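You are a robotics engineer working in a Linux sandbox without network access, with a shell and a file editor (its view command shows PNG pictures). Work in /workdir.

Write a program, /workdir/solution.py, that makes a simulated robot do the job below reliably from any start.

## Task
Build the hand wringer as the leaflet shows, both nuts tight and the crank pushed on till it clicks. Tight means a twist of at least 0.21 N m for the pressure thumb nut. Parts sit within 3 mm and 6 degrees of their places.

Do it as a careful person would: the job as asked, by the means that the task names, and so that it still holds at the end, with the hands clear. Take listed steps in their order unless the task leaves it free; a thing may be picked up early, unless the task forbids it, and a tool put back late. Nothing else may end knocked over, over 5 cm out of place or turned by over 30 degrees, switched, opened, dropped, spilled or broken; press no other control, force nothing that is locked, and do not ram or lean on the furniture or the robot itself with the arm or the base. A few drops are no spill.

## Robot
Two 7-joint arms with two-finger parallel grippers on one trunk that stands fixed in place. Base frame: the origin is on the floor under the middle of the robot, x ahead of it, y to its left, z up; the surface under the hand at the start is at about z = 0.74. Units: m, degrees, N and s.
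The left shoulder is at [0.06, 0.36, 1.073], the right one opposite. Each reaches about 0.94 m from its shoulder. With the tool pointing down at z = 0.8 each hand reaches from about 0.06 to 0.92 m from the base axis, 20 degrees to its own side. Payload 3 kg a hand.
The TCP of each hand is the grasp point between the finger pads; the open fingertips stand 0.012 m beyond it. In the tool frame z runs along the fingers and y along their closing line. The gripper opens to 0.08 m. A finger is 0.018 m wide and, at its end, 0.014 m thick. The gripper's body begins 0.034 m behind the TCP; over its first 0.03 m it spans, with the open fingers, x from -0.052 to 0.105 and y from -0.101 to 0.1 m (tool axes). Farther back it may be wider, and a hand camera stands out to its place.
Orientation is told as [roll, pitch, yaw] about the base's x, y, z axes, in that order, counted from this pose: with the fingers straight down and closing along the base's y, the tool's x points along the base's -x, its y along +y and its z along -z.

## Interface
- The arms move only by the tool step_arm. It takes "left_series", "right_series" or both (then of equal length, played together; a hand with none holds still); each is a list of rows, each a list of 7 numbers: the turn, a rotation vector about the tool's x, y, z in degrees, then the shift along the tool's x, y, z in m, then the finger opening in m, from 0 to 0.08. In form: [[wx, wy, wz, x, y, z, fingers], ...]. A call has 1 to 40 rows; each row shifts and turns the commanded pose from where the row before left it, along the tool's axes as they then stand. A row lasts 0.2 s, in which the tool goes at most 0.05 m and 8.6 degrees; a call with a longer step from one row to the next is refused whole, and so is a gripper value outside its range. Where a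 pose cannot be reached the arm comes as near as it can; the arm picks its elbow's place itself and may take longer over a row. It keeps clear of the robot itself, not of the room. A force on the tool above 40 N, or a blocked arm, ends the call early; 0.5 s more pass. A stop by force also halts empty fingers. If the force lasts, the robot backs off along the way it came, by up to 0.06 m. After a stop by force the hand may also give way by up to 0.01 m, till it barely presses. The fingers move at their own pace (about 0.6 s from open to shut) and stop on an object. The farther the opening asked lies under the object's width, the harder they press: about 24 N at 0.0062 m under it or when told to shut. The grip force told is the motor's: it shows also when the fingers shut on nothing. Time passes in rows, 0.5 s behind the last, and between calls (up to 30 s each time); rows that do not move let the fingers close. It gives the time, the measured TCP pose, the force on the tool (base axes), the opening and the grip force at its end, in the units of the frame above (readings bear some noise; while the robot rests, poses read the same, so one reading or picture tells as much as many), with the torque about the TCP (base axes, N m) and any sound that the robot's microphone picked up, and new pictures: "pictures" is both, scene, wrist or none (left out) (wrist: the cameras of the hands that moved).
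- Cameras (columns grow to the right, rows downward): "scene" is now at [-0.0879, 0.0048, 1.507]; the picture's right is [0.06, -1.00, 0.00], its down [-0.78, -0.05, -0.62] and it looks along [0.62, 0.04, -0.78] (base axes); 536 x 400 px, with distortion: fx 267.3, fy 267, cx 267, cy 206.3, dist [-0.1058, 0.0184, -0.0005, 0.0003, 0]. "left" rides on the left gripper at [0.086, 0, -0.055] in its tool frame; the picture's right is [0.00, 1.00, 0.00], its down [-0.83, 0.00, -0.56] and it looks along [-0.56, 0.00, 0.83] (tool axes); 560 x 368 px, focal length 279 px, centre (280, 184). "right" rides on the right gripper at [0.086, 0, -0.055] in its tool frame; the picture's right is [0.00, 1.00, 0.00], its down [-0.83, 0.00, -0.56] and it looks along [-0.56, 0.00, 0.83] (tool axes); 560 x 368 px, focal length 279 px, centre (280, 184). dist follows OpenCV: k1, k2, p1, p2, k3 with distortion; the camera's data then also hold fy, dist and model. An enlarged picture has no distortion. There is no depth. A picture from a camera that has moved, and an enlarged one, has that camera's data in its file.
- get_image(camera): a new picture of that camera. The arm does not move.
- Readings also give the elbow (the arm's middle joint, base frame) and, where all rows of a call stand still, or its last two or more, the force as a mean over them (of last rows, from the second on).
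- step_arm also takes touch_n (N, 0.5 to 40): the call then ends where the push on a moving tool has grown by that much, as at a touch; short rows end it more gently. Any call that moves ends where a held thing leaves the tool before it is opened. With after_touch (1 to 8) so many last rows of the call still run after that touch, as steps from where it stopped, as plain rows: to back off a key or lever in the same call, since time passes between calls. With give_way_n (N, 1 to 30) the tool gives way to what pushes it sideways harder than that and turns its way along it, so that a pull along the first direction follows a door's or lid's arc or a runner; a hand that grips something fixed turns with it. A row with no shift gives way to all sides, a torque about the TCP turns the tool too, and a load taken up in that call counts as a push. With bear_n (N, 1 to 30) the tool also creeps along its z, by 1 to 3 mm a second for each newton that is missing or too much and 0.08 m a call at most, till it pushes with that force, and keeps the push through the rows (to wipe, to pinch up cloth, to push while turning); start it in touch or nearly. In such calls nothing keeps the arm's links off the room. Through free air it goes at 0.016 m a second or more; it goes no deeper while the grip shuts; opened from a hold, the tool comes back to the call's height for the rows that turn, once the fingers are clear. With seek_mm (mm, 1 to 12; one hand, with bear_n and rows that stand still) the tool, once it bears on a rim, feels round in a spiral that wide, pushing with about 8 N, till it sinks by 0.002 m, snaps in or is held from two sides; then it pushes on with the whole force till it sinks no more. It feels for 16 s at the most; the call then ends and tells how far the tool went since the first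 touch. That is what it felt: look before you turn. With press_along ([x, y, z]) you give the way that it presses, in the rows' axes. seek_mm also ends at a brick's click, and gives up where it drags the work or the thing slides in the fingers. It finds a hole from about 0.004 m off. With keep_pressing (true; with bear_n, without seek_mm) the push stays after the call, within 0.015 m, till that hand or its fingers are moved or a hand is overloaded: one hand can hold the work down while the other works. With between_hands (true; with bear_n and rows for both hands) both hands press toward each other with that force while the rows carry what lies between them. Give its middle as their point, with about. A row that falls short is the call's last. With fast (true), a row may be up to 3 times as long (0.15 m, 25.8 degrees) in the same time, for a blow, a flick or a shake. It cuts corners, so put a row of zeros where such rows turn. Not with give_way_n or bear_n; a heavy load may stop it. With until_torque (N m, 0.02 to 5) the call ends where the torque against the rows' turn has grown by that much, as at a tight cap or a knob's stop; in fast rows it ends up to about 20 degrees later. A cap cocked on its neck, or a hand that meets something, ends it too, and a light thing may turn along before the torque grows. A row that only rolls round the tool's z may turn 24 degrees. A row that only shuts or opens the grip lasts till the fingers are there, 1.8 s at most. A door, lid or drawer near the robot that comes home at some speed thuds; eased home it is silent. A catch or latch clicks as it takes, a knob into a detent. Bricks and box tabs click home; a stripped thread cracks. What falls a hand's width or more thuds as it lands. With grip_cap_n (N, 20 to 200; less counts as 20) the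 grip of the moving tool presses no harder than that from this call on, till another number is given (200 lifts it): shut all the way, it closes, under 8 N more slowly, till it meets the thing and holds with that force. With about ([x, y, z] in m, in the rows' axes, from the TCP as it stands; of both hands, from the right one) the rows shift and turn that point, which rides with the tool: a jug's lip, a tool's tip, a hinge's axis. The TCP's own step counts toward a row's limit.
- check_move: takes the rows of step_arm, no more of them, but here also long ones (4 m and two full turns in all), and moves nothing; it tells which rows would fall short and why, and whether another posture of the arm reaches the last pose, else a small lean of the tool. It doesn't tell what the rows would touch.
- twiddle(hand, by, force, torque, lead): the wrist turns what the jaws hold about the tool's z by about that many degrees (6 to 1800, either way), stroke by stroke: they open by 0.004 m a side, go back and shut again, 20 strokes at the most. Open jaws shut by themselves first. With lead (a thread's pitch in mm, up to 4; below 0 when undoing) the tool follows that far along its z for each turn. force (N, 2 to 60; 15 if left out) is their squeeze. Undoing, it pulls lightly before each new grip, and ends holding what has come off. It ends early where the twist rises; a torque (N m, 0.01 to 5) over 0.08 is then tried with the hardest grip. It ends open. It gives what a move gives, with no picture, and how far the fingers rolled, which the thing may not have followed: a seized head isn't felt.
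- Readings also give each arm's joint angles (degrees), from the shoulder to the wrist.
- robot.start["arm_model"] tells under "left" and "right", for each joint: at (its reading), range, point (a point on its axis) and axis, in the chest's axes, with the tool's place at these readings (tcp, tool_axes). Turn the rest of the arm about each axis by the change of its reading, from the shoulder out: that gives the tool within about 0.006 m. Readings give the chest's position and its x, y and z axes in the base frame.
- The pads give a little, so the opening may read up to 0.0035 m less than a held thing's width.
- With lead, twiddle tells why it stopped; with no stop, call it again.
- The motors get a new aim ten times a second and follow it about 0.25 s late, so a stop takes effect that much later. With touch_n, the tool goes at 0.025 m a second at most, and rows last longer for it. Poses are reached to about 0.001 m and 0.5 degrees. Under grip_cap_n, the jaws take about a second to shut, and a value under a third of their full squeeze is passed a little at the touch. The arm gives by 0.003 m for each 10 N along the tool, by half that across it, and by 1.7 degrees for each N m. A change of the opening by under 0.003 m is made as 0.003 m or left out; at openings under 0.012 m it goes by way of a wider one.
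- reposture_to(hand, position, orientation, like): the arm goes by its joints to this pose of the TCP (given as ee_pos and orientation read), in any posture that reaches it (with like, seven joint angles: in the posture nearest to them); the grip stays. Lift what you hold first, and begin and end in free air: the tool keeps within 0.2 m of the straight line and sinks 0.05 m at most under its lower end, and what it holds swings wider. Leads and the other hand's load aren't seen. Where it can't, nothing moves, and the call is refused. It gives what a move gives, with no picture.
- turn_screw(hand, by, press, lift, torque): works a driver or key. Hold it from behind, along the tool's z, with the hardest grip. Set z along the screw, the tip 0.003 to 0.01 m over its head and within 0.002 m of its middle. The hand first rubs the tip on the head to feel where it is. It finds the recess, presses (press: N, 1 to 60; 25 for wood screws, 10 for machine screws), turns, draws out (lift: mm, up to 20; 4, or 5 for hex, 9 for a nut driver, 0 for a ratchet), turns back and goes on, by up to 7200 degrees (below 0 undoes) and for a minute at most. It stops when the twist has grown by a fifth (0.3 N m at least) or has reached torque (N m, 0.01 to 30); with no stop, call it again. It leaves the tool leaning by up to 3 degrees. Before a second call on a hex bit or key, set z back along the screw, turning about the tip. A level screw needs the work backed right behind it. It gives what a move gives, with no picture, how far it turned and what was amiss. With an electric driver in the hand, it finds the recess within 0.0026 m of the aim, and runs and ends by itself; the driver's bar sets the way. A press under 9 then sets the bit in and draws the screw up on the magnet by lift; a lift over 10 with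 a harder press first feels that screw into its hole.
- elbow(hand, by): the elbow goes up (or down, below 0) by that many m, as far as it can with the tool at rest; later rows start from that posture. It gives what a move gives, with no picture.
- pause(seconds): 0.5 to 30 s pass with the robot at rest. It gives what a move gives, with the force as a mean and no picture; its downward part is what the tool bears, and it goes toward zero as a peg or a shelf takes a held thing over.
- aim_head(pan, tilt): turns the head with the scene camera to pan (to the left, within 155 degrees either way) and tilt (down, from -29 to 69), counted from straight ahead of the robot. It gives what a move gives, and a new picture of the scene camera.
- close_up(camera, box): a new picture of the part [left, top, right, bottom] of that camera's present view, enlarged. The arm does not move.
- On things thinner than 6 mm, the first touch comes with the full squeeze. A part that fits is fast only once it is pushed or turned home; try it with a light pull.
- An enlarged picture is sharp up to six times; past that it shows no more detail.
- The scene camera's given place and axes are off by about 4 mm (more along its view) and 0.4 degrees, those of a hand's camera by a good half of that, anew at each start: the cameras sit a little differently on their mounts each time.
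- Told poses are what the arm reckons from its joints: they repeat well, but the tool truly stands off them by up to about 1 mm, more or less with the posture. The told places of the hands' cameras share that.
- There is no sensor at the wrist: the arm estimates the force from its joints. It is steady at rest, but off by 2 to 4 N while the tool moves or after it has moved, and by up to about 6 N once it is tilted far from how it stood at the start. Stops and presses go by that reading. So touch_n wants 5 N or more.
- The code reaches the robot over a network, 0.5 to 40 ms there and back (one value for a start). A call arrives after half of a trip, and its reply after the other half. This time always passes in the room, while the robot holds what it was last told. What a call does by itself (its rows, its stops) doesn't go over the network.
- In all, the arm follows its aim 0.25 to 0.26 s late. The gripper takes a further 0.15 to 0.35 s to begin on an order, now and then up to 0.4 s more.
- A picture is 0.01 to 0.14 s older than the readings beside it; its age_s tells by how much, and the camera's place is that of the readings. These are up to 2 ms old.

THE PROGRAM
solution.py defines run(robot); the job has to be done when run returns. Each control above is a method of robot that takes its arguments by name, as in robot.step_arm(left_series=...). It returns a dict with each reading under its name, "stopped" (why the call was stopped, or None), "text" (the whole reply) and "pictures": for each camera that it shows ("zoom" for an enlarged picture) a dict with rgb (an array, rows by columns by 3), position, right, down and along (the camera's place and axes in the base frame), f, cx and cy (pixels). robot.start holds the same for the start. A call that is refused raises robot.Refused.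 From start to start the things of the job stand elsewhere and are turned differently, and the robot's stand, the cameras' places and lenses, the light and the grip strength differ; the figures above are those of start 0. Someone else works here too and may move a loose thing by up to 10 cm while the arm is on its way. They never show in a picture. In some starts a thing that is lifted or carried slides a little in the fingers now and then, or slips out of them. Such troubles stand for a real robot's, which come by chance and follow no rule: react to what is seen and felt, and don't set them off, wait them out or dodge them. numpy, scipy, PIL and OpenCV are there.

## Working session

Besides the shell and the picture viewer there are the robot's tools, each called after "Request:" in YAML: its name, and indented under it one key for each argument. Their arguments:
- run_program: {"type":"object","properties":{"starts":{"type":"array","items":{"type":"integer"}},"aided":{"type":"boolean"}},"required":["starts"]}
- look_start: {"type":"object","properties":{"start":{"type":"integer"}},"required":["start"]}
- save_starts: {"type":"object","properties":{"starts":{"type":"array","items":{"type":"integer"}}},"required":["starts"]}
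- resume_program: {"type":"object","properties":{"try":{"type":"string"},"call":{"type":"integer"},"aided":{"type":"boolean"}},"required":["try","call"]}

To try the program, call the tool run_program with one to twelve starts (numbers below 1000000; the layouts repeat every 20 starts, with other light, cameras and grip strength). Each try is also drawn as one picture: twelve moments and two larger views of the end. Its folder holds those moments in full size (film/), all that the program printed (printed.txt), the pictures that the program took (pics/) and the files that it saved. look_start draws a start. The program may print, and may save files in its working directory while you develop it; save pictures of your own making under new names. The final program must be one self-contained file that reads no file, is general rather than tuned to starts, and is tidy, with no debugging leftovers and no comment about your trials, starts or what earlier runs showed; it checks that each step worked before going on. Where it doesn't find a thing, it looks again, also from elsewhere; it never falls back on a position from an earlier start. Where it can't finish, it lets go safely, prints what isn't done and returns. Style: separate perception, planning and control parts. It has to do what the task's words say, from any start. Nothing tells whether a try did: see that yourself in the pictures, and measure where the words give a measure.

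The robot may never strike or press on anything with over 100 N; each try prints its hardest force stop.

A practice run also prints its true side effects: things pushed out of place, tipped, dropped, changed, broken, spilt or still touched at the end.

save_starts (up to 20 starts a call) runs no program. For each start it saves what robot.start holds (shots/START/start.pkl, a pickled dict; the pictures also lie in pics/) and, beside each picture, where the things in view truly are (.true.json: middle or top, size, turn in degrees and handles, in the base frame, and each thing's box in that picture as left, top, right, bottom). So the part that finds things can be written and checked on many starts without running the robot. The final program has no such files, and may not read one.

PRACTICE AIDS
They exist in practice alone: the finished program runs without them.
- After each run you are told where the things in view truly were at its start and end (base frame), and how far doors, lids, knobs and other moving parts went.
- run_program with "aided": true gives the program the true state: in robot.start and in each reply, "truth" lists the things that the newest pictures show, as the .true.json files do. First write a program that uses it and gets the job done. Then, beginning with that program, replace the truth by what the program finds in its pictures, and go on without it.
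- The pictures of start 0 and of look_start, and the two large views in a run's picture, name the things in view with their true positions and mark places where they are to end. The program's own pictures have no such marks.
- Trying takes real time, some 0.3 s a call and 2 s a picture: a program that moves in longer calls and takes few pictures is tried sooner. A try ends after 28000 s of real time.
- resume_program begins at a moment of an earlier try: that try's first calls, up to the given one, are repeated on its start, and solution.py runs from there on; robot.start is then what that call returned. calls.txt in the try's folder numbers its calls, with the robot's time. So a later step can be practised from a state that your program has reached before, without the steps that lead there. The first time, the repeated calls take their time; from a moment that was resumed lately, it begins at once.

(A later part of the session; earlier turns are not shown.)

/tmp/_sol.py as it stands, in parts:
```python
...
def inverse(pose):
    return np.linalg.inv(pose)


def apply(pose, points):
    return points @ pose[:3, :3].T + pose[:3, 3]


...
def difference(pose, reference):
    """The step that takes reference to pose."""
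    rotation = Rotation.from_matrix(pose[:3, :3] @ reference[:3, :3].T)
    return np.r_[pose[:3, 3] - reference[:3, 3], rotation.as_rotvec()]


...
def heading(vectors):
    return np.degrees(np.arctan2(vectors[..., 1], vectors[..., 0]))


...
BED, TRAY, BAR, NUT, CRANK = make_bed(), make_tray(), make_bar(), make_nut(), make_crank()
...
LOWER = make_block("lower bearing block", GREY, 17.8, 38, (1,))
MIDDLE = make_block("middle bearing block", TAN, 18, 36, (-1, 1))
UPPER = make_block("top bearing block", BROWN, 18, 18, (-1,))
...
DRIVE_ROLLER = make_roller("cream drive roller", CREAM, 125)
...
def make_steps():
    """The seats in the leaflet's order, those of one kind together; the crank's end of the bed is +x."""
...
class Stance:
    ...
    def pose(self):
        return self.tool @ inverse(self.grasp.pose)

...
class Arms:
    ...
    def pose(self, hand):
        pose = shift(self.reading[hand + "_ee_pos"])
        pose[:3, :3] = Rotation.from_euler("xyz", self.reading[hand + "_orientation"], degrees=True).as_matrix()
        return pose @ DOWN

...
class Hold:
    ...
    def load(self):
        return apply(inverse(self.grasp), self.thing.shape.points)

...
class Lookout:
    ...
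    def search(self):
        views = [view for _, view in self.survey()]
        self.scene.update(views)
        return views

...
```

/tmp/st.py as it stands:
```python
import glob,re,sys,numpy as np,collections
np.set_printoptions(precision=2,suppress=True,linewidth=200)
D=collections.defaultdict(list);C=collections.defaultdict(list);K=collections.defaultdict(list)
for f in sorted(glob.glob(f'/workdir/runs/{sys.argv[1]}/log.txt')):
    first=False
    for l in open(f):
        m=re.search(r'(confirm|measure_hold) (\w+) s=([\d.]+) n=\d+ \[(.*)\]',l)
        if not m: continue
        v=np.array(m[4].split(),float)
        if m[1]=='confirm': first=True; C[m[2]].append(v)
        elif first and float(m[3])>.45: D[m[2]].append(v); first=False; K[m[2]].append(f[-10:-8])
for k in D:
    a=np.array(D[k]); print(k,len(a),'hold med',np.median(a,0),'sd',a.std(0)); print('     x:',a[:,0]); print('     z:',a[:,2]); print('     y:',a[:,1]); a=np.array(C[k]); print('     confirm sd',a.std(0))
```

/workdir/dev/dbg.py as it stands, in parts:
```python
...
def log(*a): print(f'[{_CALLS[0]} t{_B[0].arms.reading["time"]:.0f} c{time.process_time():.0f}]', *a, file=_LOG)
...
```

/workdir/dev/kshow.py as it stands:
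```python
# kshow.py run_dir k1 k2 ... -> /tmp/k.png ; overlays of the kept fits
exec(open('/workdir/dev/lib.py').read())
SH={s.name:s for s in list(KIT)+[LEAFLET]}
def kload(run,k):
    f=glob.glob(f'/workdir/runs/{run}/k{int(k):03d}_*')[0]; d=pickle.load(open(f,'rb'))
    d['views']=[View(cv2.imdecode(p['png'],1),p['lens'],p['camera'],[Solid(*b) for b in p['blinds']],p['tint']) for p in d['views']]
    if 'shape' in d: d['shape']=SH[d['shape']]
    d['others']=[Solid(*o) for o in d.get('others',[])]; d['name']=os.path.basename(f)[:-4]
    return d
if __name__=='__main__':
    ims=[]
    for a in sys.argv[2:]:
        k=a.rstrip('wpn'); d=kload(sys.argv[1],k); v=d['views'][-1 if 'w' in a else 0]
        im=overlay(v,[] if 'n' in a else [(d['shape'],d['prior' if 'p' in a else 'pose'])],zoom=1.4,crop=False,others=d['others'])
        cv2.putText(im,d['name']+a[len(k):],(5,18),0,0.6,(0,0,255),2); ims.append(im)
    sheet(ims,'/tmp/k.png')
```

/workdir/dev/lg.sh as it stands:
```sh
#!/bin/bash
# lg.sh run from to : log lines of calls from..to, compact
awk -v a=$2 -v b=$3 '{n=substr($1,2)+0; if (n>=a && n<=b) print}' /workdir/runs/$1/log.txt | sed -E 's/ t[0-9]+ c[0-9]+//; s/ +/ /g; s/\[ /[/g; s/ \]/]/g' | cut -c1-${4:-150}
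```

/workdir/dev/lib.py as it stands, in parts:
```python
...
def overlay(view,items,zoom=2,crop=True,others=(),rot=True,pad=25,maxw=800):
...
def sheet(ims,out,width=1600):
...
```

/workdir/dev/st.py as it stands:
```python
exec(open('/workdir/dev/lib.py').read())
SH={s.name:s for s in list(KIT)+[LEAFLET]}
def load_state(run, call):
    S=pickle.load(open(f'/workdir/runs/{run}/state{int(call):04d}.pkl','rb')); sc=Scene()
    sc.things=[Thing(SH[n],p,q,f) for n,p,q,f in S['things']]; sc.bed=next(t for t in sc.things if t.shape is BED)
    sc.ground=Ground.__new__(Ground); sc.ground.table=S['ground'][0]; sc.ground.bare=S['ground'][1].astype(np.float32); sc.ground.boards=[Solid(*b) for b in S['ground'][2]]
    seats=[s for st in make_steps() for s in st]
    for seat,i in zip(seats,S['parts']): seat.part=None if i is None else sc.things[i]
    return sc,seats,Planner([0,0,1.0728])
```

```bash
cd /workdir; dev/lg.sh 025_start68 1031 1062 190; echo ...; dev/lg.sh 025_start68 1108 1165 190
```

```text
[1031] k188 stock cracr:1.06 missing []
[1031] TRUTH {(0.532, -0.377, 0.759): (14.0, 90)}
[1036] k189 recognise 1 cracr -> cracr q=1.05 [533.33 -403.49 759.71] d [-0.75 -0.53 0.21 0.1 -0.03 -0.11] flat
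[1037] WAY advance right pick [0.54 -0.4 0.77] yaw 37 lean 20 open 0.041 w 0.021 cost 0.9 end [0.63 -0.09 0.8] yaw 96 lean 20 open 0.041 cost 0.9
[1040] k190 confirm cracr s=0.79 n=314 [-0.06 -0.44 -0.47 0.03 -0.01 0.05]
[1041] creep free [-0.73 0.6 -0.55 -0.2 -0.01 -0.21] F [0.5 1.1 1.7] w 0.0408
[1042] creep free [0.68 -0.32 0.55 0.28 -0.02 0.33] F [-0.1 1. 1.2] w 0.0408
[1043] wrist right 20 [41. 56. 25.] [-35.8, 31.6, 34.0, 140.4, 54.2, -3.0, -100.1]
[1043] grip force 32.2 w 0.0198
[1046] k191 measure_hold cracr s=0.87 n=168 [-0.37 -0.33 0.13 0.17 0.26 -0.43]
[1046] held [-0.19 -0.36 0.03 0.17 0.04 -0.43]
[1050] k192 measure_hold cracr s=0.84 n=168 [-0.19 0.07 0.1 0.03 0.25 0.]
[1050] held [-0.18 -0.34 0.02 0.2 0.04 -0.43]
[1050] k193 find_bed bedbe s=0.86 n=112 [0.91 -2. -0.22 0.04 0.08 0.36]
[1053] k194 measure_hold cracr s=0.83 n=169 [-0.21 0.05 0.1 0.02 0.25 -0.01]
[1053] held [-0.19 -0.32 0.01 0.22 0.04 -0.44]
[1053] k195 find_bed bedbe s=0.82 n=134 [0.55 -0.57 -0.04 0.04 0.1 -0.01]
[1055] creep free [0.94 -3.45 0.45 -0.37 -0.12 0.28] F [1.7 -6.6 0.7] w 0.0198
[1055] feed cracr 3.6 to 10.0 at 13.6 off [-0.04 0.54 0.45 0.08 -0.38 0.28]
[1055] MISS cracr depth 13.6 lead 17
[1059] k196 measure_hold cracr s=0.82 n=170 [-0.14 -0.06 0.06 -0.1 0.19 -0.26]
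[1059] held [-0.25 -0.4 0.03 0.12 0.04 -0.7]
[1059] k197 find_bed bedbe s=0.83 n=120 [0.07 -0.37 0.12 0.03 0.08 0.04]
[1061] creep free [0.22 -3.07 0.54 -0.35 -0.1 0.52] F [1.6 -6.8 0.] w 0.0198
[1061] feed cracr 3.1 to 10.0 at 13.1 off [-0.03 -0.13 0.54 0.05 -0.36 0.52]
[1061] MISS cracr depth 13.1 lead 17
...
[1112] k210 recognise 1 cracr -> cracr q=1.07 [533.32 -403.32 759.61] d [-0.16 1. 0.39 -0.22 -0.49 -0.21] flat
[1113] WAY advance right pick [0.54 -0.4 0.77] yaw 37 lean 20 open 0.041 w 0.021 cost 0.9 end [0.63 -0.09 0.8] yaw 96 lean 20 open 0.041 cost 0.9
[1116] k211 confirm cracr s=0.81 n=314 [-0.2 -0.16 -0.26 0.08 -0.02 0.01]
[1117] creep free [0.4 0.27 0.23 0.08 0.22 0.12] F [-0.1 0.6 0.8] w 0.0409
[1118] creep free [0.41 -0.04 0.03 0.05 -0.06 -0.25] F [-0.8 0.6 0.3] w 0.0409
[1119] wrist right 20 [65. 63. 33.] [-21.3, 28.9, 21.6, 136.6, 76.4, 2.8, -116.4]
[1119] grip force 31.9 w 0.0198
[1122] k212 measure_hold cracr s=0.86 n=172 [-0.68 -0.37 0.14 -0.3 0.39 -0.47]
[1122] held [-0.37 -0.43 -0.03 -0.3 0.06 -0.47]
[1126] k213 measure_hold cracr s=0.84 n=172 [-0.32 0.07 0.17 -0.05 0.42 0.07]
[1126] held [-0.36 -0.43 -0.04 -0.35 0.08 -0.4]
[1126] k214 find_bed bedbe s=0.81 n=116 [0.15 -0.27 0.17 0.02 0.08 0.09]
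[1129] k215 measure_hold cracr s=0.85 n=171 [-0.33 0.06 0.19 0.01 0.41 0.01]
[1129] held [-0.36 -0.43 -0.03 -0.34 0.08 -0.39]
[1129] k216 find_bed bedbe s=0.84 n=120 [0.04 -0.26 0.28 0.02 0.07 0.16]
[1131] creep free [0.6 -3.3 0.96 0.36 -0.32 0.2] F [1.6 -6.1 -0.5] w 0.0198
[1131] feed cracr 3.3 to 10.0 at 13.3 off [0.03 0.22 0.96 0.35 0.32 0.2]
[1131] MISS cracr depth 13.3 lead 17
[1135] k217 measure_hold cracr s=0.84 n=173 [-0.27 0.04 0.12 -0.05 0.45 -0.04]
[1135] held [-0.37 -0.43 -0.05 -0.4 0.08 -0.43]
[1135] k218 find_bed bedbe s=0.83 n=120 [-0.19 -0.12 0.44 0.01 0.09 -0.07]
[1137] creep free [0.46 -3. 0.32 0.03 -0.15 0.59] F [1.4 -5.1 -0.4] w 0.0198
[1137] feed cracr 3.0 to 10.0 at 13.0 off [0.01 0.12 0.32 0.15 0.02 0.59]
[1137] MISS cracr depth 13.0 lead 17
[1141] k219 measure_hold cracr s=0.84 n=173 [-0.3 0.04 0.16 0.03 0.3 -0.06]
[1141] held [-0.39 -0.44 -0.04 -0.37 0.06 -0.48]
[1141] k220 find_bed bedbe s=0.81 n=120 [0.68 -0.17 0.38 -0. 0.07 0.14]
[1143] creep free [0.81 -2.69 -0.28 0.11 0.4 0.5] F [1.4 -5.6 0.3] w 0.0198
[1143] feed cracr 0.0 to 10.0 at 12.7 off [0.02 0.5 -1.78 -0.39 0.16 0.5]
[1144] creep TOUCH [2.4 -6.79 0.1 -0.19 -0.12 -0.13] F [1.4 -1.7 0.4] w 0.0199
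[1145] creep TOUCH [0.71 -7.19 0.3 -0.07 -0.29 -0.1] F [1.7 -2.1 0.1] w 0.0199
[1145] feed cracr 7.2 to 4.0 at 11.2 off [-0.01 1.98 -1.38 -0.01 -0.14 0.26]
[1155] NOCLICK 15 [5.4 -10.1 0.] [160.85 45.17 61.69]
[1156] wrist right 20 [-4. 22. 8.] [4.6, 37.3, 17.7, 112.2, 19.0, 29.2, -95.0]
[1161] creep free [-0.09 0.32 0.41 0.18 0.19 0.11] F [0.8 0.7 1.1] w 0.0
[1163] TROUBLE in advance : the crank does not sit in its place
[1163] recover None
```

```bash
cd /workdir; for s in 61 64 65 69 70 71 72; do echo == $s; grep -E "feed cracr|CLICK|MISS cracr" runs/025_start$s/log.txt | cut -c1-170; grep -E "WAY advance" runs/025_start$s/log.txt | tail -1 | cut -c1-200; done
```

```text
== 61
[956 t1451 c135]   feed cracr 0.0 to 10.0 at 9.7 off [-0.01 -0.29 -0.11  0.22 -0.08  0.07]
[957 t1452 c135]   feed cracr 0.0 to 4.0 at 4.8 off [-0.01 -0.15  0.59  0.22 -0.08  0.07]
[967 t1460 c135] CLICK 15 [-2.6 -6.6 -1.3] [150.98  43.74  62.67]
[938 t1428 c133] WAY advance right pick [ 0.66 -0.23  0.76] yaw 91 lean 20 open 0.041 w 0.021 cost 0.9 end [0.64 0.03 0.8 ] yaw 74 lean 20 open 0.041 cost 1.0
== 64
[1032 t1971 c565]   feed cracr 3.1 to 10.0 at 13.1 off [-0.01 -0.22  0.3  -0.22 -0.11  0.81]
[1032 t1971 c565] MISS cracr depth 13.1 lead 17
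[1038 t1978 c566]   feed cracr 3.3 to 10.0 at 13.3 off [ 0.01  0.37 -0.14  0.04  0.12  0.56]
[1038 t1978 c566] MISS cracr depth 13.3 lead 17
[1044 t1985 c567]   feed cracr 0.0 to 10.0 at 10.3 off [ 0.   -0.24 -1.43  0.26  0.02  0.01]
[1045 t1986 c567]   feed cracr 0.0 to 4.0 at 3.8 off [ 0.    0.48 -1.33  0.26  0.02  0.01]
[1054 t1992 c567] CLICK 15 [-4.8  4.  -1.1] [151.19  42.9   62.17]
[1014 t1946 c564] WAY advance right pick [ 0.56 -0.33  0.77] yaw 91 lean 20 open 0.041 w 0.021 cost 0.9 end [0.42 0.12 0.8 ] yaw -43 lean 20 open 0.041 cost 2.6
== 65
[1144 t1819 c269]   feed cracr 0.0 to 10.0 at 10.5 off [ 0.   -0.25 -0.32 -0.13  0.    0.2 ]
[1145 t1820 c269]   feed cracr 0.0 to 4.0 at 3.4 off [ 0.   -0.35 -0.42 -0.04  0.    0.06]
[1153 t1826 c269] CLICK 15 [-2.1 -2.6 -0.6] [153.17  42.01  62.23]
[1126 t1796 c267] WAY advance right pick [ 0.66 -0.28  0.77] yaw 93 lean 20 open 0.041 w 0.021 cost 1.0 end [0.52 0.08 0.8 ] yaw 14 lean 20 open 0.041 cost 1.0
== 69
[1136 t1616 c159]   feed cracr 0.0 to 10.0 at 9.7 off [ 0.   -0.57 -0.07 -0.09  0.04  0.37]
[1137 t1617 c159]   feed cracr 0.0 to 4.0 at 4.6 off [-0.   -0.46  0.03  0.1  -0.06  0.5 ]
[1146 t1624 c159] CLICK 15 [-7.4  0.3 -2.8] [151.69  41.96  62.22]
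[1117 t1592 c157] WAY advance right pick [0.36 0.   0.76] yaw 0 lean 20 open 0.041 w 0.021 cost 1.2 end [0.38 0.11 0.8 ] yaw -2 lean 20 open 0.041 cost 1.4
== 70
[1721 t4646 c2470]   feed cracr 0.0 to 10.0 at 9.9 off [ 0.02  0.5   0.55  0.1   0.16 -0.4 ]
[1722 t4647 c2470]   feed cracr 0.0 to 4.0 at 4.0 off [ 0.02  0.88  0.34  0.1   0.16 -0.4 ]
[1732 t4654 c2470] NOCLICK 15 [-2.  -7.7 -1.6] [152.55  44.93  62.42]
[1744 t4668 c2470] CLICK 28 [-3.  -4.5 -1.5] [153.11   0.05  64.13]
[1703 t4625 c2469] WAY advance right pick [ 0.71 -0.33  0.77] yaw 90 lean 20 open 0.041 w 0.021 cost 1.0 end [ 0.62 -0.08  0.8 ] yaw 57 lean 20 open 0.041 cost 0.9
== 71
[1245 t1751 c170]   feed cracr 0.0 to 10.0 at 10.0 off [-0.04  0.26  0.15  0.2  -0.36  0.03]
[1246 t1752 c170]   feed cracr 0.0 to 4.0 at 3.5 off [-0.03 -0.21  0.03  0.2  -0.26  0.03]
[1259 t1761 c170] NOCLICK 15 [-5.   6.6  0.9] [147.89 -44.4   63.72]
[1271 t1776 c170] CLICK 28 [-1.3  3.6 -0.4] [150.47  -0.13  63.93]
[1227 t1727 c168] WAY advance left pick [0.59 0.07 0.76] yaw -36 lean 20 open 0.041 w 0.021 cost 0.9 end [0.62 0.34 0.8 ] yaw -41 lean 20 open 0.041 cost 0.9
== 72
[1099 t1597 c168]   feed cracr 0.0 to 10.0 at 9.8 off [0.03 0.05 0.   0.06 0.36 0.19]
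[1100 t1598 c168]   feed cracr 0.0 to 4.0 at 3.5 off [0.03 0.18 0.3  0.06 0.36 0.19]
[1112 t1607 c168] NOCLICK 15 [  2.  -10.3  -1.2] [150.18  45.12  63.79]
[1124 t1621 c168] CLICK 28 [ 0.2 -8.3  1.2] [152.86   0.2   64.09]
[1081 t1575 c166] WAY advance right pick [ 0.61 -0.32  0.76] yaw 103 lean 20 open 0.041 w 0.021 cost 1.0 end [ 0.62 -0.03  0.8 ] yaw 90 lean 20 open 0.041 cost 0.9
```

```bash
cd /workdir; python dev/kshow.py 025_start68 194 195 196 219 ; cp /tmp/k.png /tmp/k1.png; grep -E "SEATED crero|SEATED midbl|mount" runs/025_start68/log.txt | cut -c1-150;  grep -E "SEATED crero|mount" runs/025_start64/log.txt | cut -c1-150; dev/lg.sh 025_start68 1062 1100 170 | grep -E "feed|creep"
```

```text
[35 t24 c7] mount left [ 0.93 -0.41 -6.47 -0.19 -0.01 -0.23] bed [566.98  55.53 739.98] 95.75
[48 t46 c9] mount right [ 1.47 -1.4   0.72 -0.37  0.09 -0.11] bed [567.66  55.42 740.01] 95.72
[254 t421 c173]   k059 SEATED crero end 0 s=0.79 [-0.73 -0.25  0.22  0.   -0.02  0.14]
[285 t462 c177]   k068 SEATED midbl end -1 s=0.86 [-0.09  0.23  0.08  0.17  0.12  0.06]
[358 t546 c192]   k081 SEATED midbl end 1 s=0.79 [0.05 0.28 0.19 0.22 0.13 0.88]
[35 t27 c7] mount left [ 0.51  1.3  -6.55 -0.08  0.13  0.09] bed [565.73  50.98 739.86] 137.04
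[48 t47 c9] mount right [ 0.45 -2.34 -0.08 -0.07 -0.13 -0.14] bed [566.42  51.18 740.04] 137.06
[375 t888 c483]   k078 SEATED crero end 0 s=0.73 [-0.52  0.07  0.57  0.   -0.11 -0.05]
[1067] creep TOUCH [0.4 -3.37 0.42 -0.25 -0.05 0.29] F [0.4 -0.8 0.2] w 0.0198
[1068] creep free [0.38 -3.39 -0. -0.1 -0.01 -0.1] F [1.5 -6.8 -0.1] w 0.0198
[1068] feed cracr 3.4 to 10.0 at 13.4 off [-0.04 0.01 -1.07 0.02 -0.36 0.19]
[1074] creep free [0.97 -3.21 0.89 -0.1 -0.3 0.3] F [1.8 -5.1 0.2] w 0.0198
[1074] feed cracr 3.3 to 10.0 at 13.3 off [-0.01 0.6 2.39 0.29 -0.14 0.3]
[1080] creep free [1.39 -3.31 0.11 -0.14 -0.22 0.1] F [-0.1 -5.6 0.] w 0.0198
[1080] feed cracr 3.5 to 10.0 at 13.5 off [-0.02 -0.5 0.12 0.2 -0.16 0.1]
[1086] creep free [1.57 -3.54 0.38 -0.09 0.18 0.02] F [0.9 -4.7 1.1] w 0.0198
[1086] feed cracr 3.7 to 10.0 at 13.7 off [-0.01 2.67 0.38 -0.19 -0.07 0.02]
[1092] creep TOUCH [0.94 -3.56 0.29 -0.16 -0.02 0.2] F [-0.2 -0.6 0.3] w 0.0198
[1092] feed cracr 3.7 to 10.0 at 13.7 off [-0.02 0.53 -2.7 0. -0.16 0.2]
[1098] creep free [1.76 -3.82 0.53 -0.28 0.02 0.09] F [1.7 -8.3 0.6] w 0.0198
[1098] feed cracr 4.0 to 10.0 at 14.0 off [-0.03 1.34 3.54 -0.05 -0.27 0.09]
```

View /tmp/k1.png

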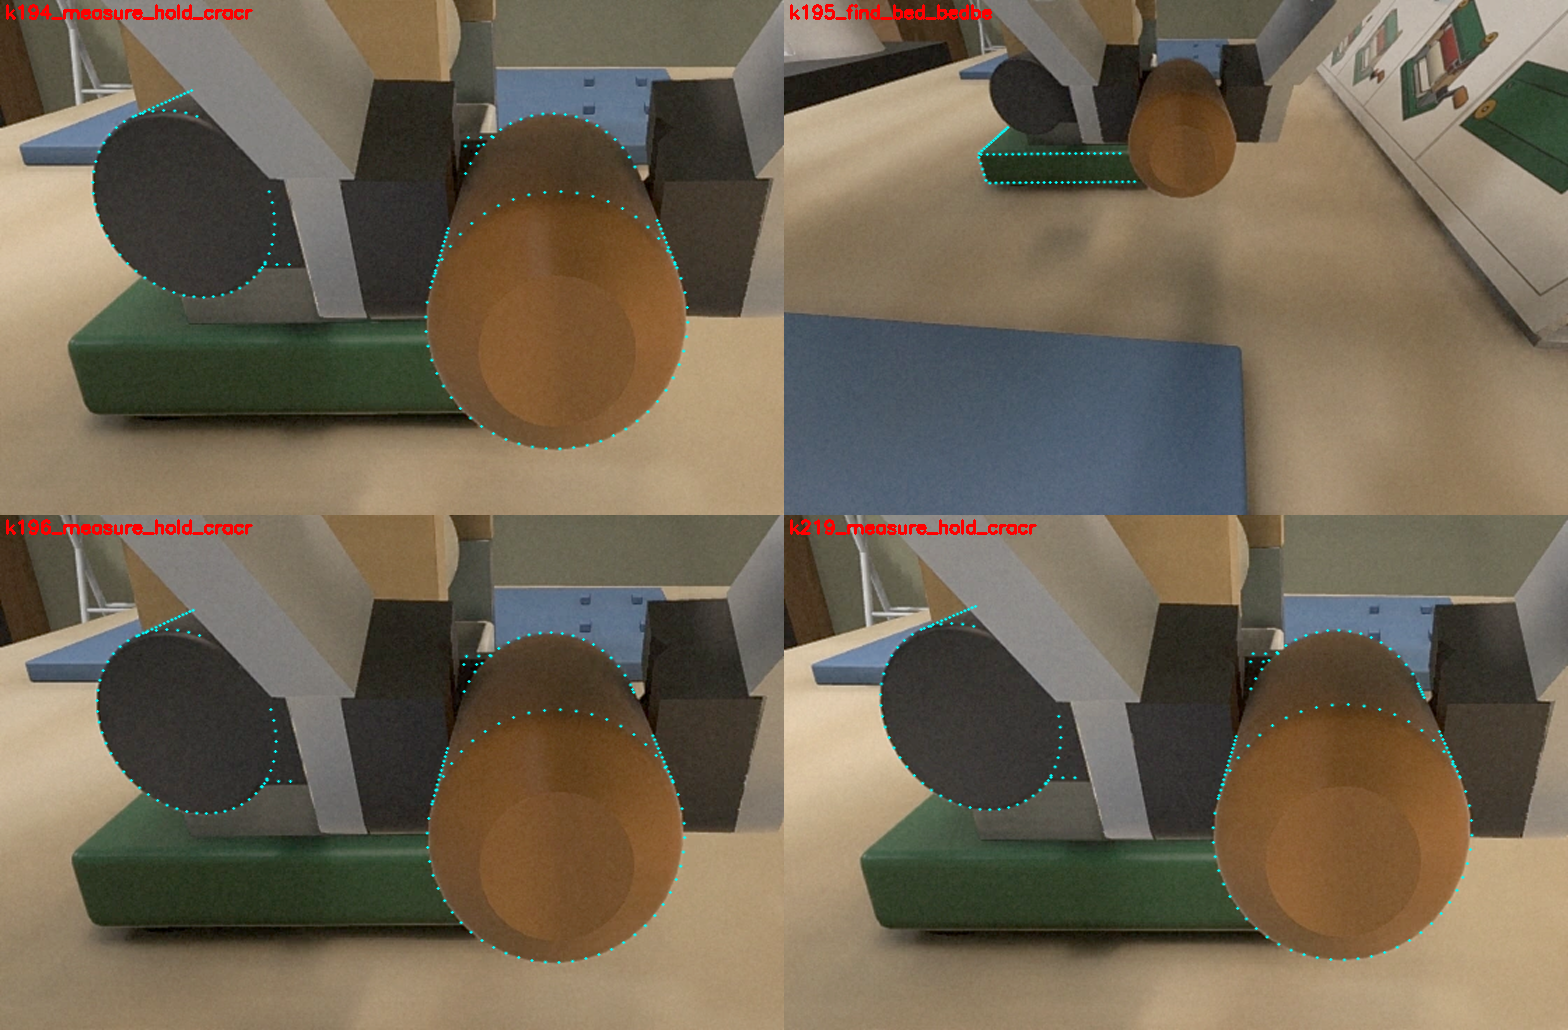

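```bash
cd /workdir; cat > /tmp/t2.py <<'E'
exec(open('/workdir/dev/st.py').read())
import re
for d in sorted(glob.glob('/workdir/runs/02[35]_*')+glob.glob('/workdir/runs/015_*')):
    L=open(d+'/log.txt').read().splitlines()
    i=next((i for i,l in enumerate(L) if 'confirm cracr' in l),None)
    if i is None: continue
    way=[l for l in L[:i] if 'WAY' in l][-1].split(']',1)[1].split()[2]
    tot=np.zeros(6); first=None; out=[]
    for l in L[i:]:
        m=re.search(r'k(\d+) find_bed bedbe s=(\S+) n=(\d+)',l)
        if m:
            k=pickle.load(open(glob.glob(d+f'/k{m[1]}_*')[0],'rb'))
            if first is None: first=k['prior']
            out.append((np.round(difference(inverse(first)@k['pose'],np.eye(4))[[0,1,2,5]]*[1e3,1e3,1e3,57.3],1).tolist(),int(m[3])))
        if 'feed cracr' in l and 'to 10' in l: res=l.split('feed cracr')[1]; break
    else: res=''
    nxt=[l.split('feed cracr')[1] for l in L[i:] if 'feed cracr' in l and 'to 4.0' in l][:1]
    print(d[-11:],way,out[-2:],res[:60],nxt and nxt[0][:45], [l.split(']')[1].split()[0] for l in L if 'CLICK' in l])
E
python /tmp/t2.py
```

```text
015_start41 right [([0.3, -2.2, -0.4, -0.2], 116), ([0.0, -2.7, -0.4, 0.2], 120)]  True to 10.0 at 10.5 off [ 0.01  0.75  0.17  0.01  0.12 -0.  True to 4.0 at 3.3 off [ 0.01  0.24 -0.03  0 ['CLICK']
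015_start42 right [([1.2, 1.4, 0.5, 1.2], 138), ([1.4, 0.8, -0.2, 1.0], 124)]  True to 10.0 at 11.1 off [ 0.01 -0.58 -0.48 -0.45  0.14 -0.  True to 4.0 at 3.2 off [ 0.   -0.19  0.22 -0 ['CLICK']
015_start44 right [([-2.0, -0.5, 0.7, -0.1], 104), ([-2.1, -0.9, -0.0, 0.1], 108)]  True to 10.0 at 9.8 off [-0.04  0.13  0.44 -0.   -0.39 -0.1  True to 4.0 at 4.4 off [-0.04  0.01  0.64 -0 ['CLICK']
015_start48 right [([1.6, 0.0, 0.5, 0.6], 130), ([2.4, 0.5, 0.5, 0.6], 118)]  True to 10.0 at 9.8 off [ 0.02 -0.49 -0.71 -0.34  0.17 -0.1  True to 4.0 at 3.8 off [ 0.01 -0.53 -0.31 -0 ['CLICK']
015_start49 right [([-2.8, 2.0, -0.0, 0.2], 106), ([-3.0, 1.8, -0.2, 0.2], 120)]  True to 10.0 at 9.8 off [ 0.02 -0.11 -0.11 -0.1   0.16  0.1  True to 4.0 at 4.7 off [ 0.02 -0.07 -0.31 -0 ['CLICK']
015_start50 right [([0.4, -0.3, -0.1, -0.2], 152), ([0.4, -0.5, 0.2, -0.2], 152)]  True to 10.0 at 9.2 off [ 0.03  0.07  0.68 -0.12  0.39  0.3  True to 4.0 at 4.5 off [ 0.03 -0.16  0.27 -0 ['CLICK']
015_start52 right [([0.5, 0.1, -0.2, 0.2], 118), ([0.2, 1.1, 0.1, 0.2], 122)]  True to 10.0 at 10.1 off [-0.   -0.17 -0.02 -0.01 -0.04 -0.  True to 4.0 at 4.2 off [-0.   -0.37 -0.02 -0 ['CLICK']
015_start53 right [([-1.0, 0.3, -0.1, 0.3], 106), ([-1.6, -1.0, -0.2, 0.4], 116)]  True to 10.0 at 9.9 off [-0.    0.04 -0.08  0.   -0.01 -0.1  True to 4.0 at 3.8 off [-0.    0.14 -0.19  0 ['CLICK']
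023_start58 right [([1.5, 0.5, -0.3, 0.2], 112), ([2.1, 0.7, 0.0, 0.2], 120)]  True to 10.0 at 10.7 off [-0.   -0.54 -0.03 -0.1  -0.01 -0.  True to 4.0 at 4.2 off [-0.   -0.33 -0.24 -0 ['CLICK']
023_start59 right [([-0.2, 2.0, 0.0, 0.1], 108), ([-0.7, 2.1, -0.1, 0.0], 114)]  True to 10.0 at 10.4 off [-0.    0.14  0.23  0.03 -0.01 -0.  True to 4.0 at 3.9 off [-0.02  0.02  0.53  0 ['CLICK']
023_start60 right [([-0.4, 0.3, 0.3, 0.4], 144), ([-0.5, 0.1, 0.4, 0.4], 156)]  True to 10.0 at 10.2 off [ 0.01  0.09 -0.49 -0.38  0.08  0.  True to 4.0 at 4.8 off [ 0.01  0.25 -0.21 -0 ['NOCLICK', 'CLICK']
023_start63 right [([0.5, 1.1, 0.3, 0.3], 104), ([1.1, 1.6, 0.4, 0.2], 116)]  True to 10.0 at 10.2 off [ 0.04 -0.12 -0.16  0.26  0.38 -0.  True to 4.0 at 4.7 off [ 0.04 -0.14 -0.26  0 ['CLICK']
025_start61 right [([1.5, -0.4, 0.2, -0.1], 116), ([2.1, -0.1, 0.2, 0.1], 118)]  0.0 to 10.0 at 9.7 off [-0.01 -0.29 -0.11  0.22 -0.08  0.07  0.0 to 4.0 at 4.8 off [-0.01 -0.15  0.59  0. ['CLICK']
025_start64 right [([0.4, -0.3, -0.2, -0.2], 112), ([0.6, -0.6, -0.1, -0.1], 114)]  3.1 to 10.0 at 13.1 off [-0.01 -0.22  0.3  -0.22 -0.11  0.8  0.0 to 4.0 at 3.8 off [ 0.    0.48 -1.33  0. ['CLICK']
025_start65 right [([2.3, -1.0, 0.6, -0.3], 118), ([3.1, -0.7, 0.6, -0.2], 114)]  0.0 to 10.0 at 10.5 off [ 0.   -0.25 -0.32 -0.13  0.    0.2  0.0 to 4.0 at 3.4 off [ 0.   -0.35 -0.42 -0. ['CLICK']
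025_start68 right [([2.1, 0.7, -0.2, 0.4], 112), ([2.7, 1.2, -0.0, 0.4], 134)]  3.6 to 10.0 at 13.6 off [-0.04  0.54  0.45  0.08 -0.38  0.2  7.2 to 4.0 at 11.2 off [-0.01  1.98 -1.38 -0 ['NOCLICK']
025_start69 right [([0.9, 1.2, 0.1, 0.8], 102), ([1.5, 1.5, 0.5, 1.0], 116)]  0.0 to 10.0 at 9.7 off [ 0.   -0.57 -0.07 -0.09  0.04  0.37  0.0 to 4.0 at 4.6 off [-0.   -0.46  0.03  0. ['CLICK']
025_start70 right [([-0.8, -1.1, -0.3, -0.5], 114), ([-0.8, -2.2, -0.3, -0.5], 118)]  0.0 to 10.0 at 9.9 off [ 0.02  0.5   0.55  0.1   0.16 -0.4   0.0 to 4.0 at 4.0 off [ 0.02  0.88  0.34  0. ['NOCLICK', 'CLICK']
025_start71 right [([0.8, -0.1, 0.7, -0.4], 138), ([2.3, -0.3, 0.4, -0.2], 142)]  0.0 to 10.0 at 10.0 off [-0.04  0.26  0.15  0.2  -0.36  0.0  0.0 to 4.0 at 3.5 off [-0.03 -0.21  0.03  0. ['NOCLICK', 'CLICK']
025_start72 right [([-0.4, 0.5, -0.3, 0.4], 106), ([0.1, 0.2, -0.3, 0.4], 116)]  0.0 to 10.0 at 9.8 off [0.03 0.05 0.   0.06 0.36 0.19]  0.0 to 4.0 at 3.5 off [0.03 0.18 0.3  0.06 0 ['NOCLICK', 'CLICK']
```

```bash
cd /workdir; dev/lg.sh 025_start61 468 590 170 | grep -vE "creep|wrist" | head -70
```

```text
[469] k122 recognise 2 rubbu -> rubbu q=1.16 [441.35 525.08 752.26] d [-0.23 -0.31 0.67 0.33 0.43 0.28] LEAN
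[470] WAY advance left pick [0.44 0.53 0.76] yaw 32 lean 9 open 0.074 w 0.054 cost 1.4 end [0.67 0.29 0.87] yaw -106 lean 15 open 0.074 cost 1.4
[473] k123 confirm rubbu s=0.90 n=200 [0.35 -0.02 -0.74 0.13 -0.27 0.09]
[476] grip force 42.5 w 0.0508
[479] k124 measure_hold rubbu s=0.75 n=167 [0.86 -0.66 -1.22 0.43 -1.29 -0.16]
[479] held [-0.01 -0.65 -0.5 0.43 -0.26 -0.16]
[482] k125 measure_hold rubbu s=0.64 n=167 [0.82 -0.11 -0.75 0.07 1.12 0.08]
[482] held [-0.04 -0.75 -0.68 0.5 0.23 -0.08]
[482] k126 find_bed bedbe s=0.88 n=393 [-1.44 -0.42 0.5 0.04 0.11 -0.11]
[485] k127 measure_hold rubbu s=0.64 n=167 [0.9 -0.11 -0.61 0.06 0.64 0.07]
[485] held [0.01 -0.86 -0.73 0.56 0.26 -0.01]
[485] k128 find_bed bedbe s=0.83 n=371 [0.04 0.04 0.24 0.1 0.09 0.03]
[487] feed rubbu 20.0 to 16.0 at 36.0 off [1.22 0.14 -0. -0.14 0.08 -0.09]
[487] MISS rubbu depth 36.0 lead 37
[491] k129 measure_hold rubbu s=0.65 n=167 [0.88 0. -0.59 0.02 0.92 0.03]
[491] held [0.02 -0.85 -0.75 0.58 0.36 0.02]
[491] k130 find_bed bedbe s=0.87 n=379 [0.06 0.21 0.11 0.08 0.09 -0.]
[493] feed rubbu 20.4 to 16.0 at 36.4 off [0.29 0.12 0.01 0.02 -0.29 -0.07]
[493] MISS rubbu depth 36.4 lead 37
[497] k131 measure_hold rubbu s=0.63 n=167 [0.85 -0.05 -0.55 0.02 0.62 0.05]
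[497] held [0.03 -0.89 -0.74 0.6 0.31 0.07]
[497] k132 find_bed bedbe s=0.84 n=374 [0.01 -0.12 0.32 0.12 0.09 0.]
[499] feed rubbu 20.1 to 16.0 at 36.1 off [-1.77 0.82 0.01 0.01 -0.38 -0.11]
[499] MISS rubbu depth 36.1 lead 37
[503] k133 measure_hold rubbu s=0.64 n=167 [0.86 0. -0.56 0.02 0.93 0.04]
[503] held [0.03 -0.88 -0.75 0.62 0.39 0.11]
[503] k134 find_bed bedbe s=0.83 n=376 [0.07 0.01 0.3 0.09 0.07 -0.04]
[505] feed rubbu 20.2 to 16.0 at 36.2 off [1.09 0.64 -0.01 -0.34 0.12 -0.12]
[505] MISS rubbu depth 36.2 lead 37
[509] k135 measure_hold rubbu s=0.65 n=167 [0.88 -0.05 -0.58 0.01 1.03 0.03]
[509] held [0.06 -0.92 -0.79 0.63 0.49 0.13]
[509] k136 find_bed bedbe s=0.88 n=380 [0.24 -0.09 0.43 0.08 0.08 0.06]
[511] feed rubbu 20.1 to 16.0 at 36.1 off [0.74 1.69 0. -0.07 -0.17 -0.18]
[511] MISS rubbu depth 36.1 lead 37
[515] k137 measure_hold rubbu s=0.62 n=167 [0.83 -0.15 -0.51 0.02 0.73 0.02]
[515] held [0.14 -1.07 -0.81 0.65 0.48 0.15]
[515] k138 find_bed bedbe s=0.87 n=376 [-0.17 -0.05 0.17 0.09 0.09 -0.03]
[517] feed rubbu 19.1 to 16.0 at 35.1 off [0.09 -1.78 0.01 0.42 0.02 -0.18]
[517] MISS rubbu depth 35.1 lead 37
[521] k139 measure_hold rubbu s=0.63 n=167 [0.77 0.05 -0.5 -0.03 0.83 0.04]
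[521] held [0.11 -1.01 -0.8 0.62 0.49 0.19]
[521] k140 find_bed bedbe s=0.88 n=380 [-0.33 -0.16 0.13 0.07 0.13 -0.02]
[523] feed rubbu 20.5 to 16.0 at 36.5 off [-2.79 -0. 0.01 -0.21 -0.44 -0.34]
[523] MISS rubbu depth 36.5 lead 37
[527] k141 measure_hold rubbu s=0.65 n=168 [0.83 0.16 -0.54 0.02 0.86 0.03]
[527] held [0.03 -0.84 -0.75 0.64 0.41 0.23]
[527] k142 find_bed bedbe s=0.88 n=379 [0.08 -0.17 0.32 0.03 0.11 0.02]
[529] feed rubbu 20.3 to 16.0 at 36.3 off [3.66 1.25 -0. -0.08 0.1 0.17]
[529] MISS rubbu depth 36.3 lead 37
[530] TROUBLE in advance : the rubber buffer does not go into its place
[530] recover rubbu
[543] k143 recognise 1 rubbu -> rubbu q=1.20 [440.97 525.92 751.42] d [-0.5 0.88 -0.56 0.12 0.62 0.08] LEAN
[547] k144 recognise 2 rubbu -> rubbu q=1.17 [440.63 525.74 752.04] d [-0.35 -0.18 0.62 -0.27 0.09 -0.22] LEAN
[548] WAY advance left pick [0.44 0.53 0.76] yaw 32 lean 9 open 0.074 w 0.054 cost 1.4 end [0.67 0.29 0.87] yaw -106 lean 15 open 0.074 cost 1.4
[551] k145 confirm rubbu s=0.89 n=200 [0.2 0.06 -0.38 0.29 -0.23 0.17]
[554] grip force 42.2 w 0.0508
[557] k146 measure_hold rubbu s=0.75 n=167 [0.59 -0.72 -0.69 0.26 -1.74 -0.01]
[557] held [0.08 -0.71 -0.19 0.26 -0.35 -0.02]
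[560] k147 measure_hold rubbu s=0.64 n=168 [0.37 -0.1 0.86 -0.17 1.33 0.19]
[560] held [0.44 -0.82 0.62 0.09 0.33 0.17]
[560] k148 find_bed bedbe s=0.85 n=387 [-0.09 0.48 0.35 0.1 0.09 0.]
[563] k149 measure_hold rubbu s=0.64 n=168 [-0.06 -0.03 0.11 -0.03 0.26 0.03]
[563] held [0.43 -0.85 0.65 0.06 0.21 0.2]
[563] k150 find_bed bedbe s=0.87 n=379 [0.41 -0.14 0.15 0.06 0.08 0.06]
[565] feed rubbu 21.3 to 16.0 at 37.3 off [0.58 0.56 -0. -0.01 0.08 0.3]
[565] MISS rubbu depth 37.3 lead 37
[569] k151 measure_hold rubbu s=0.63 n=168 [-0.03 -0.19 0.06 0.04 0.41 -0.03]
[569] held [0.43 -1.04 0.66 0.09 0.28 0.17]
[569] k152 find_bed bedbe s=0.87 n=378 [-0.19 0.06 0.01 0.09 0.14 0.01]
[571] feed rubbu 21.3 to 16.0 at 37.3 off [0.88 1.04 0. -0.07 -0.07 0.36]
```

```bash
cd /workdir; cat > /tmp/t3.py <<'E'
exec(open('/workdir/dev/st.py').read())
_a=sys.argv; sys.argv=_a[:1]; __name__='x'; exec(open('/workdir/dev/kshow.py').read().split('\n',2)[2]); sys.argv=_a
run=sys.argv[1]; ims=[]
seats=[s for st in make_steps() for s in st]
for k in sys.argv[2:]:
    d=kload(run,k)
    print(k,'prior',d['prior'][:3,3]*1e3,round(heading(d['prior'][:3,0]),2),'fit',d['pose'][:3,3]*1e3,round(heading(d['pose'][:3,0]),2), 'shaft', apply(d['pose'],np.array([.125,0,.0575]))*1e3, apply(d['prior'],np.array([.125,0,.0575]))*1e3)
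    for key in ('pose',):
      for v in d['views'][:2]:
        th=[(BED,d[key])]+[(s.shape,d[key]@s.pose) for s in seats if s.shape in (LOWER,MIDDLE,DRIVE_ROLLER,UPPER) and s.pose[0,3]>=0]
        ims.append(overlay(v,th,zoom=1.4,crop=False,others=d['others']))
sheet(ims,'/tmp/k.png')
E
python /tmp/t3.py 025_start68 193 197; grep -E "find_bed" runs/025_start68/log.txt | tail -22 | cut -c1-140
```

```text
193 prior [565.85  56.19 740.  ] -83.75 fit [566.76  54.2  739.78] -83.39 shaft [581.22 -70.01 797.18] [579.45 -68.06 797.5 ]
197 prior [567.31  53.63 740.  ] -83.4 fit [567.38  53.26 740.12] -83.37 shaft [581.9  -70.93 797.54] [581.67 -70.54 797.5 ]
[763 t1098 c265]   k167 find_bed bedbe s=0.92 n=252 [ 0.26  0.35  0.06 -0.06  0.01  0.07]
[786 t1187 c266]   k169 find_bed bedbe s=0.92 n=280 [-0.67  0.03  0.32  0.04  0.13  0.17]
[835 t1246 c267]   k171 find_bed bedbe s=0.92 n=250 [ 0.01  0.19  0.06 -0.05 -0.    0.14]
[840 t1255 c268]   k173 find_bed bedbe s=0.92 n=213 [ 0.81 -0.28 -0.04 -0.05 -0.01 -0.05]
[863 t1334 c269]   k175 find_bed bedbe s=0.91 n=216 [-0.02 -0.29 -0.04 -0.05 -0.03 -0.09]
[886 t1422 c269]   k177 find_bed bedbe s=0.91 n=203 [-0.11  0.04 -0.19 -0.05 -0.01  0.01]
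[935 t1482 c270]   k179 find_bed bedbe s=0.91 n=209 [-0.12 -0.19 -0.34 -0.04 -0.01  0.02]
[940 t1490 c271]   k181 find_bed bedbe s=0.92 n=285 [-0.43  0.38  0.2   0.04  0.12  0.09]
[989 t1546 c272]   k183 find_bed bedbe s=0.92 n=248 [-0.6   0.18 -0.15 -0.06 -0.    0.15]
[1050 t1608 c280]   k193 find_bed bedbe s=0.86 n=112 [ 0.91 -2.   -0.22  0.04  0.08  0.36]
[1053 t1611 c280]   k195 find_bed bedbe s=0.82 n=134 [ 0.55 -0.57 -0.04  0.04  0.1  -0.01]
[1059 t1618 c281]   k197 find_bed bedbe s=0.83 n=120 [ 0.07 -0.37  0.12  0.03  0.08  0.04]
[1065 t1625 c282]   k199 find_bed bedbe s=0.83 n=134 [ 0.22  0.12  0.09  0.03  0.11 -0.19]
[1072 t1633 c282]   k201 find_bed bedbe s=0.84 n=120 [-0.05 -0.12  0.33  0.02  0.07  0.23]
[1078 t1640 c283]   k203 find_bed bedbe s=0.84 n=138 [ 0.02 -0.16  0.15  0.03  0.1  -0.17]
[1084 t1647 c284]   k205 find_bed bedbe s=0.81 n=136 [-0.13  0.35  0.14  0.04  0.11 -0.2 ]
[1090 t1655 c284]   k207 find_bed bedbe s=0.84 n=136 [ 0.24  0.1   0.12  0.04  0.11 -0.03]
[1096 t1662 c285]   k209 find_bed bedbe s=0.84 n=140 [-0.06  0.17 -0.09  0.06  0.09  0.01]
[1126 t1704 c287]   k214 find_bed bedbe s=0.81 n=116 [ 0.15 -0.27  0.17  0.02  0.08  0.09]
[1129 t1706 c288]   k216 find_bed bedbe s=0.84 n=120 [ 0.04 -0.26  0.28  0.02  0.07  0.16]
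[1135 t1713 c289]   k218 find_bed bedbe s=0.83 n=120 [-0.19 -0.12  0.44  0.01  0.09 -0.07]
[1141 t1720 c290]   k220 find_bed bedbe s=0.81 n=120 [ 0.68 -0.17  0.38 -0.    0.07  0.14]
```

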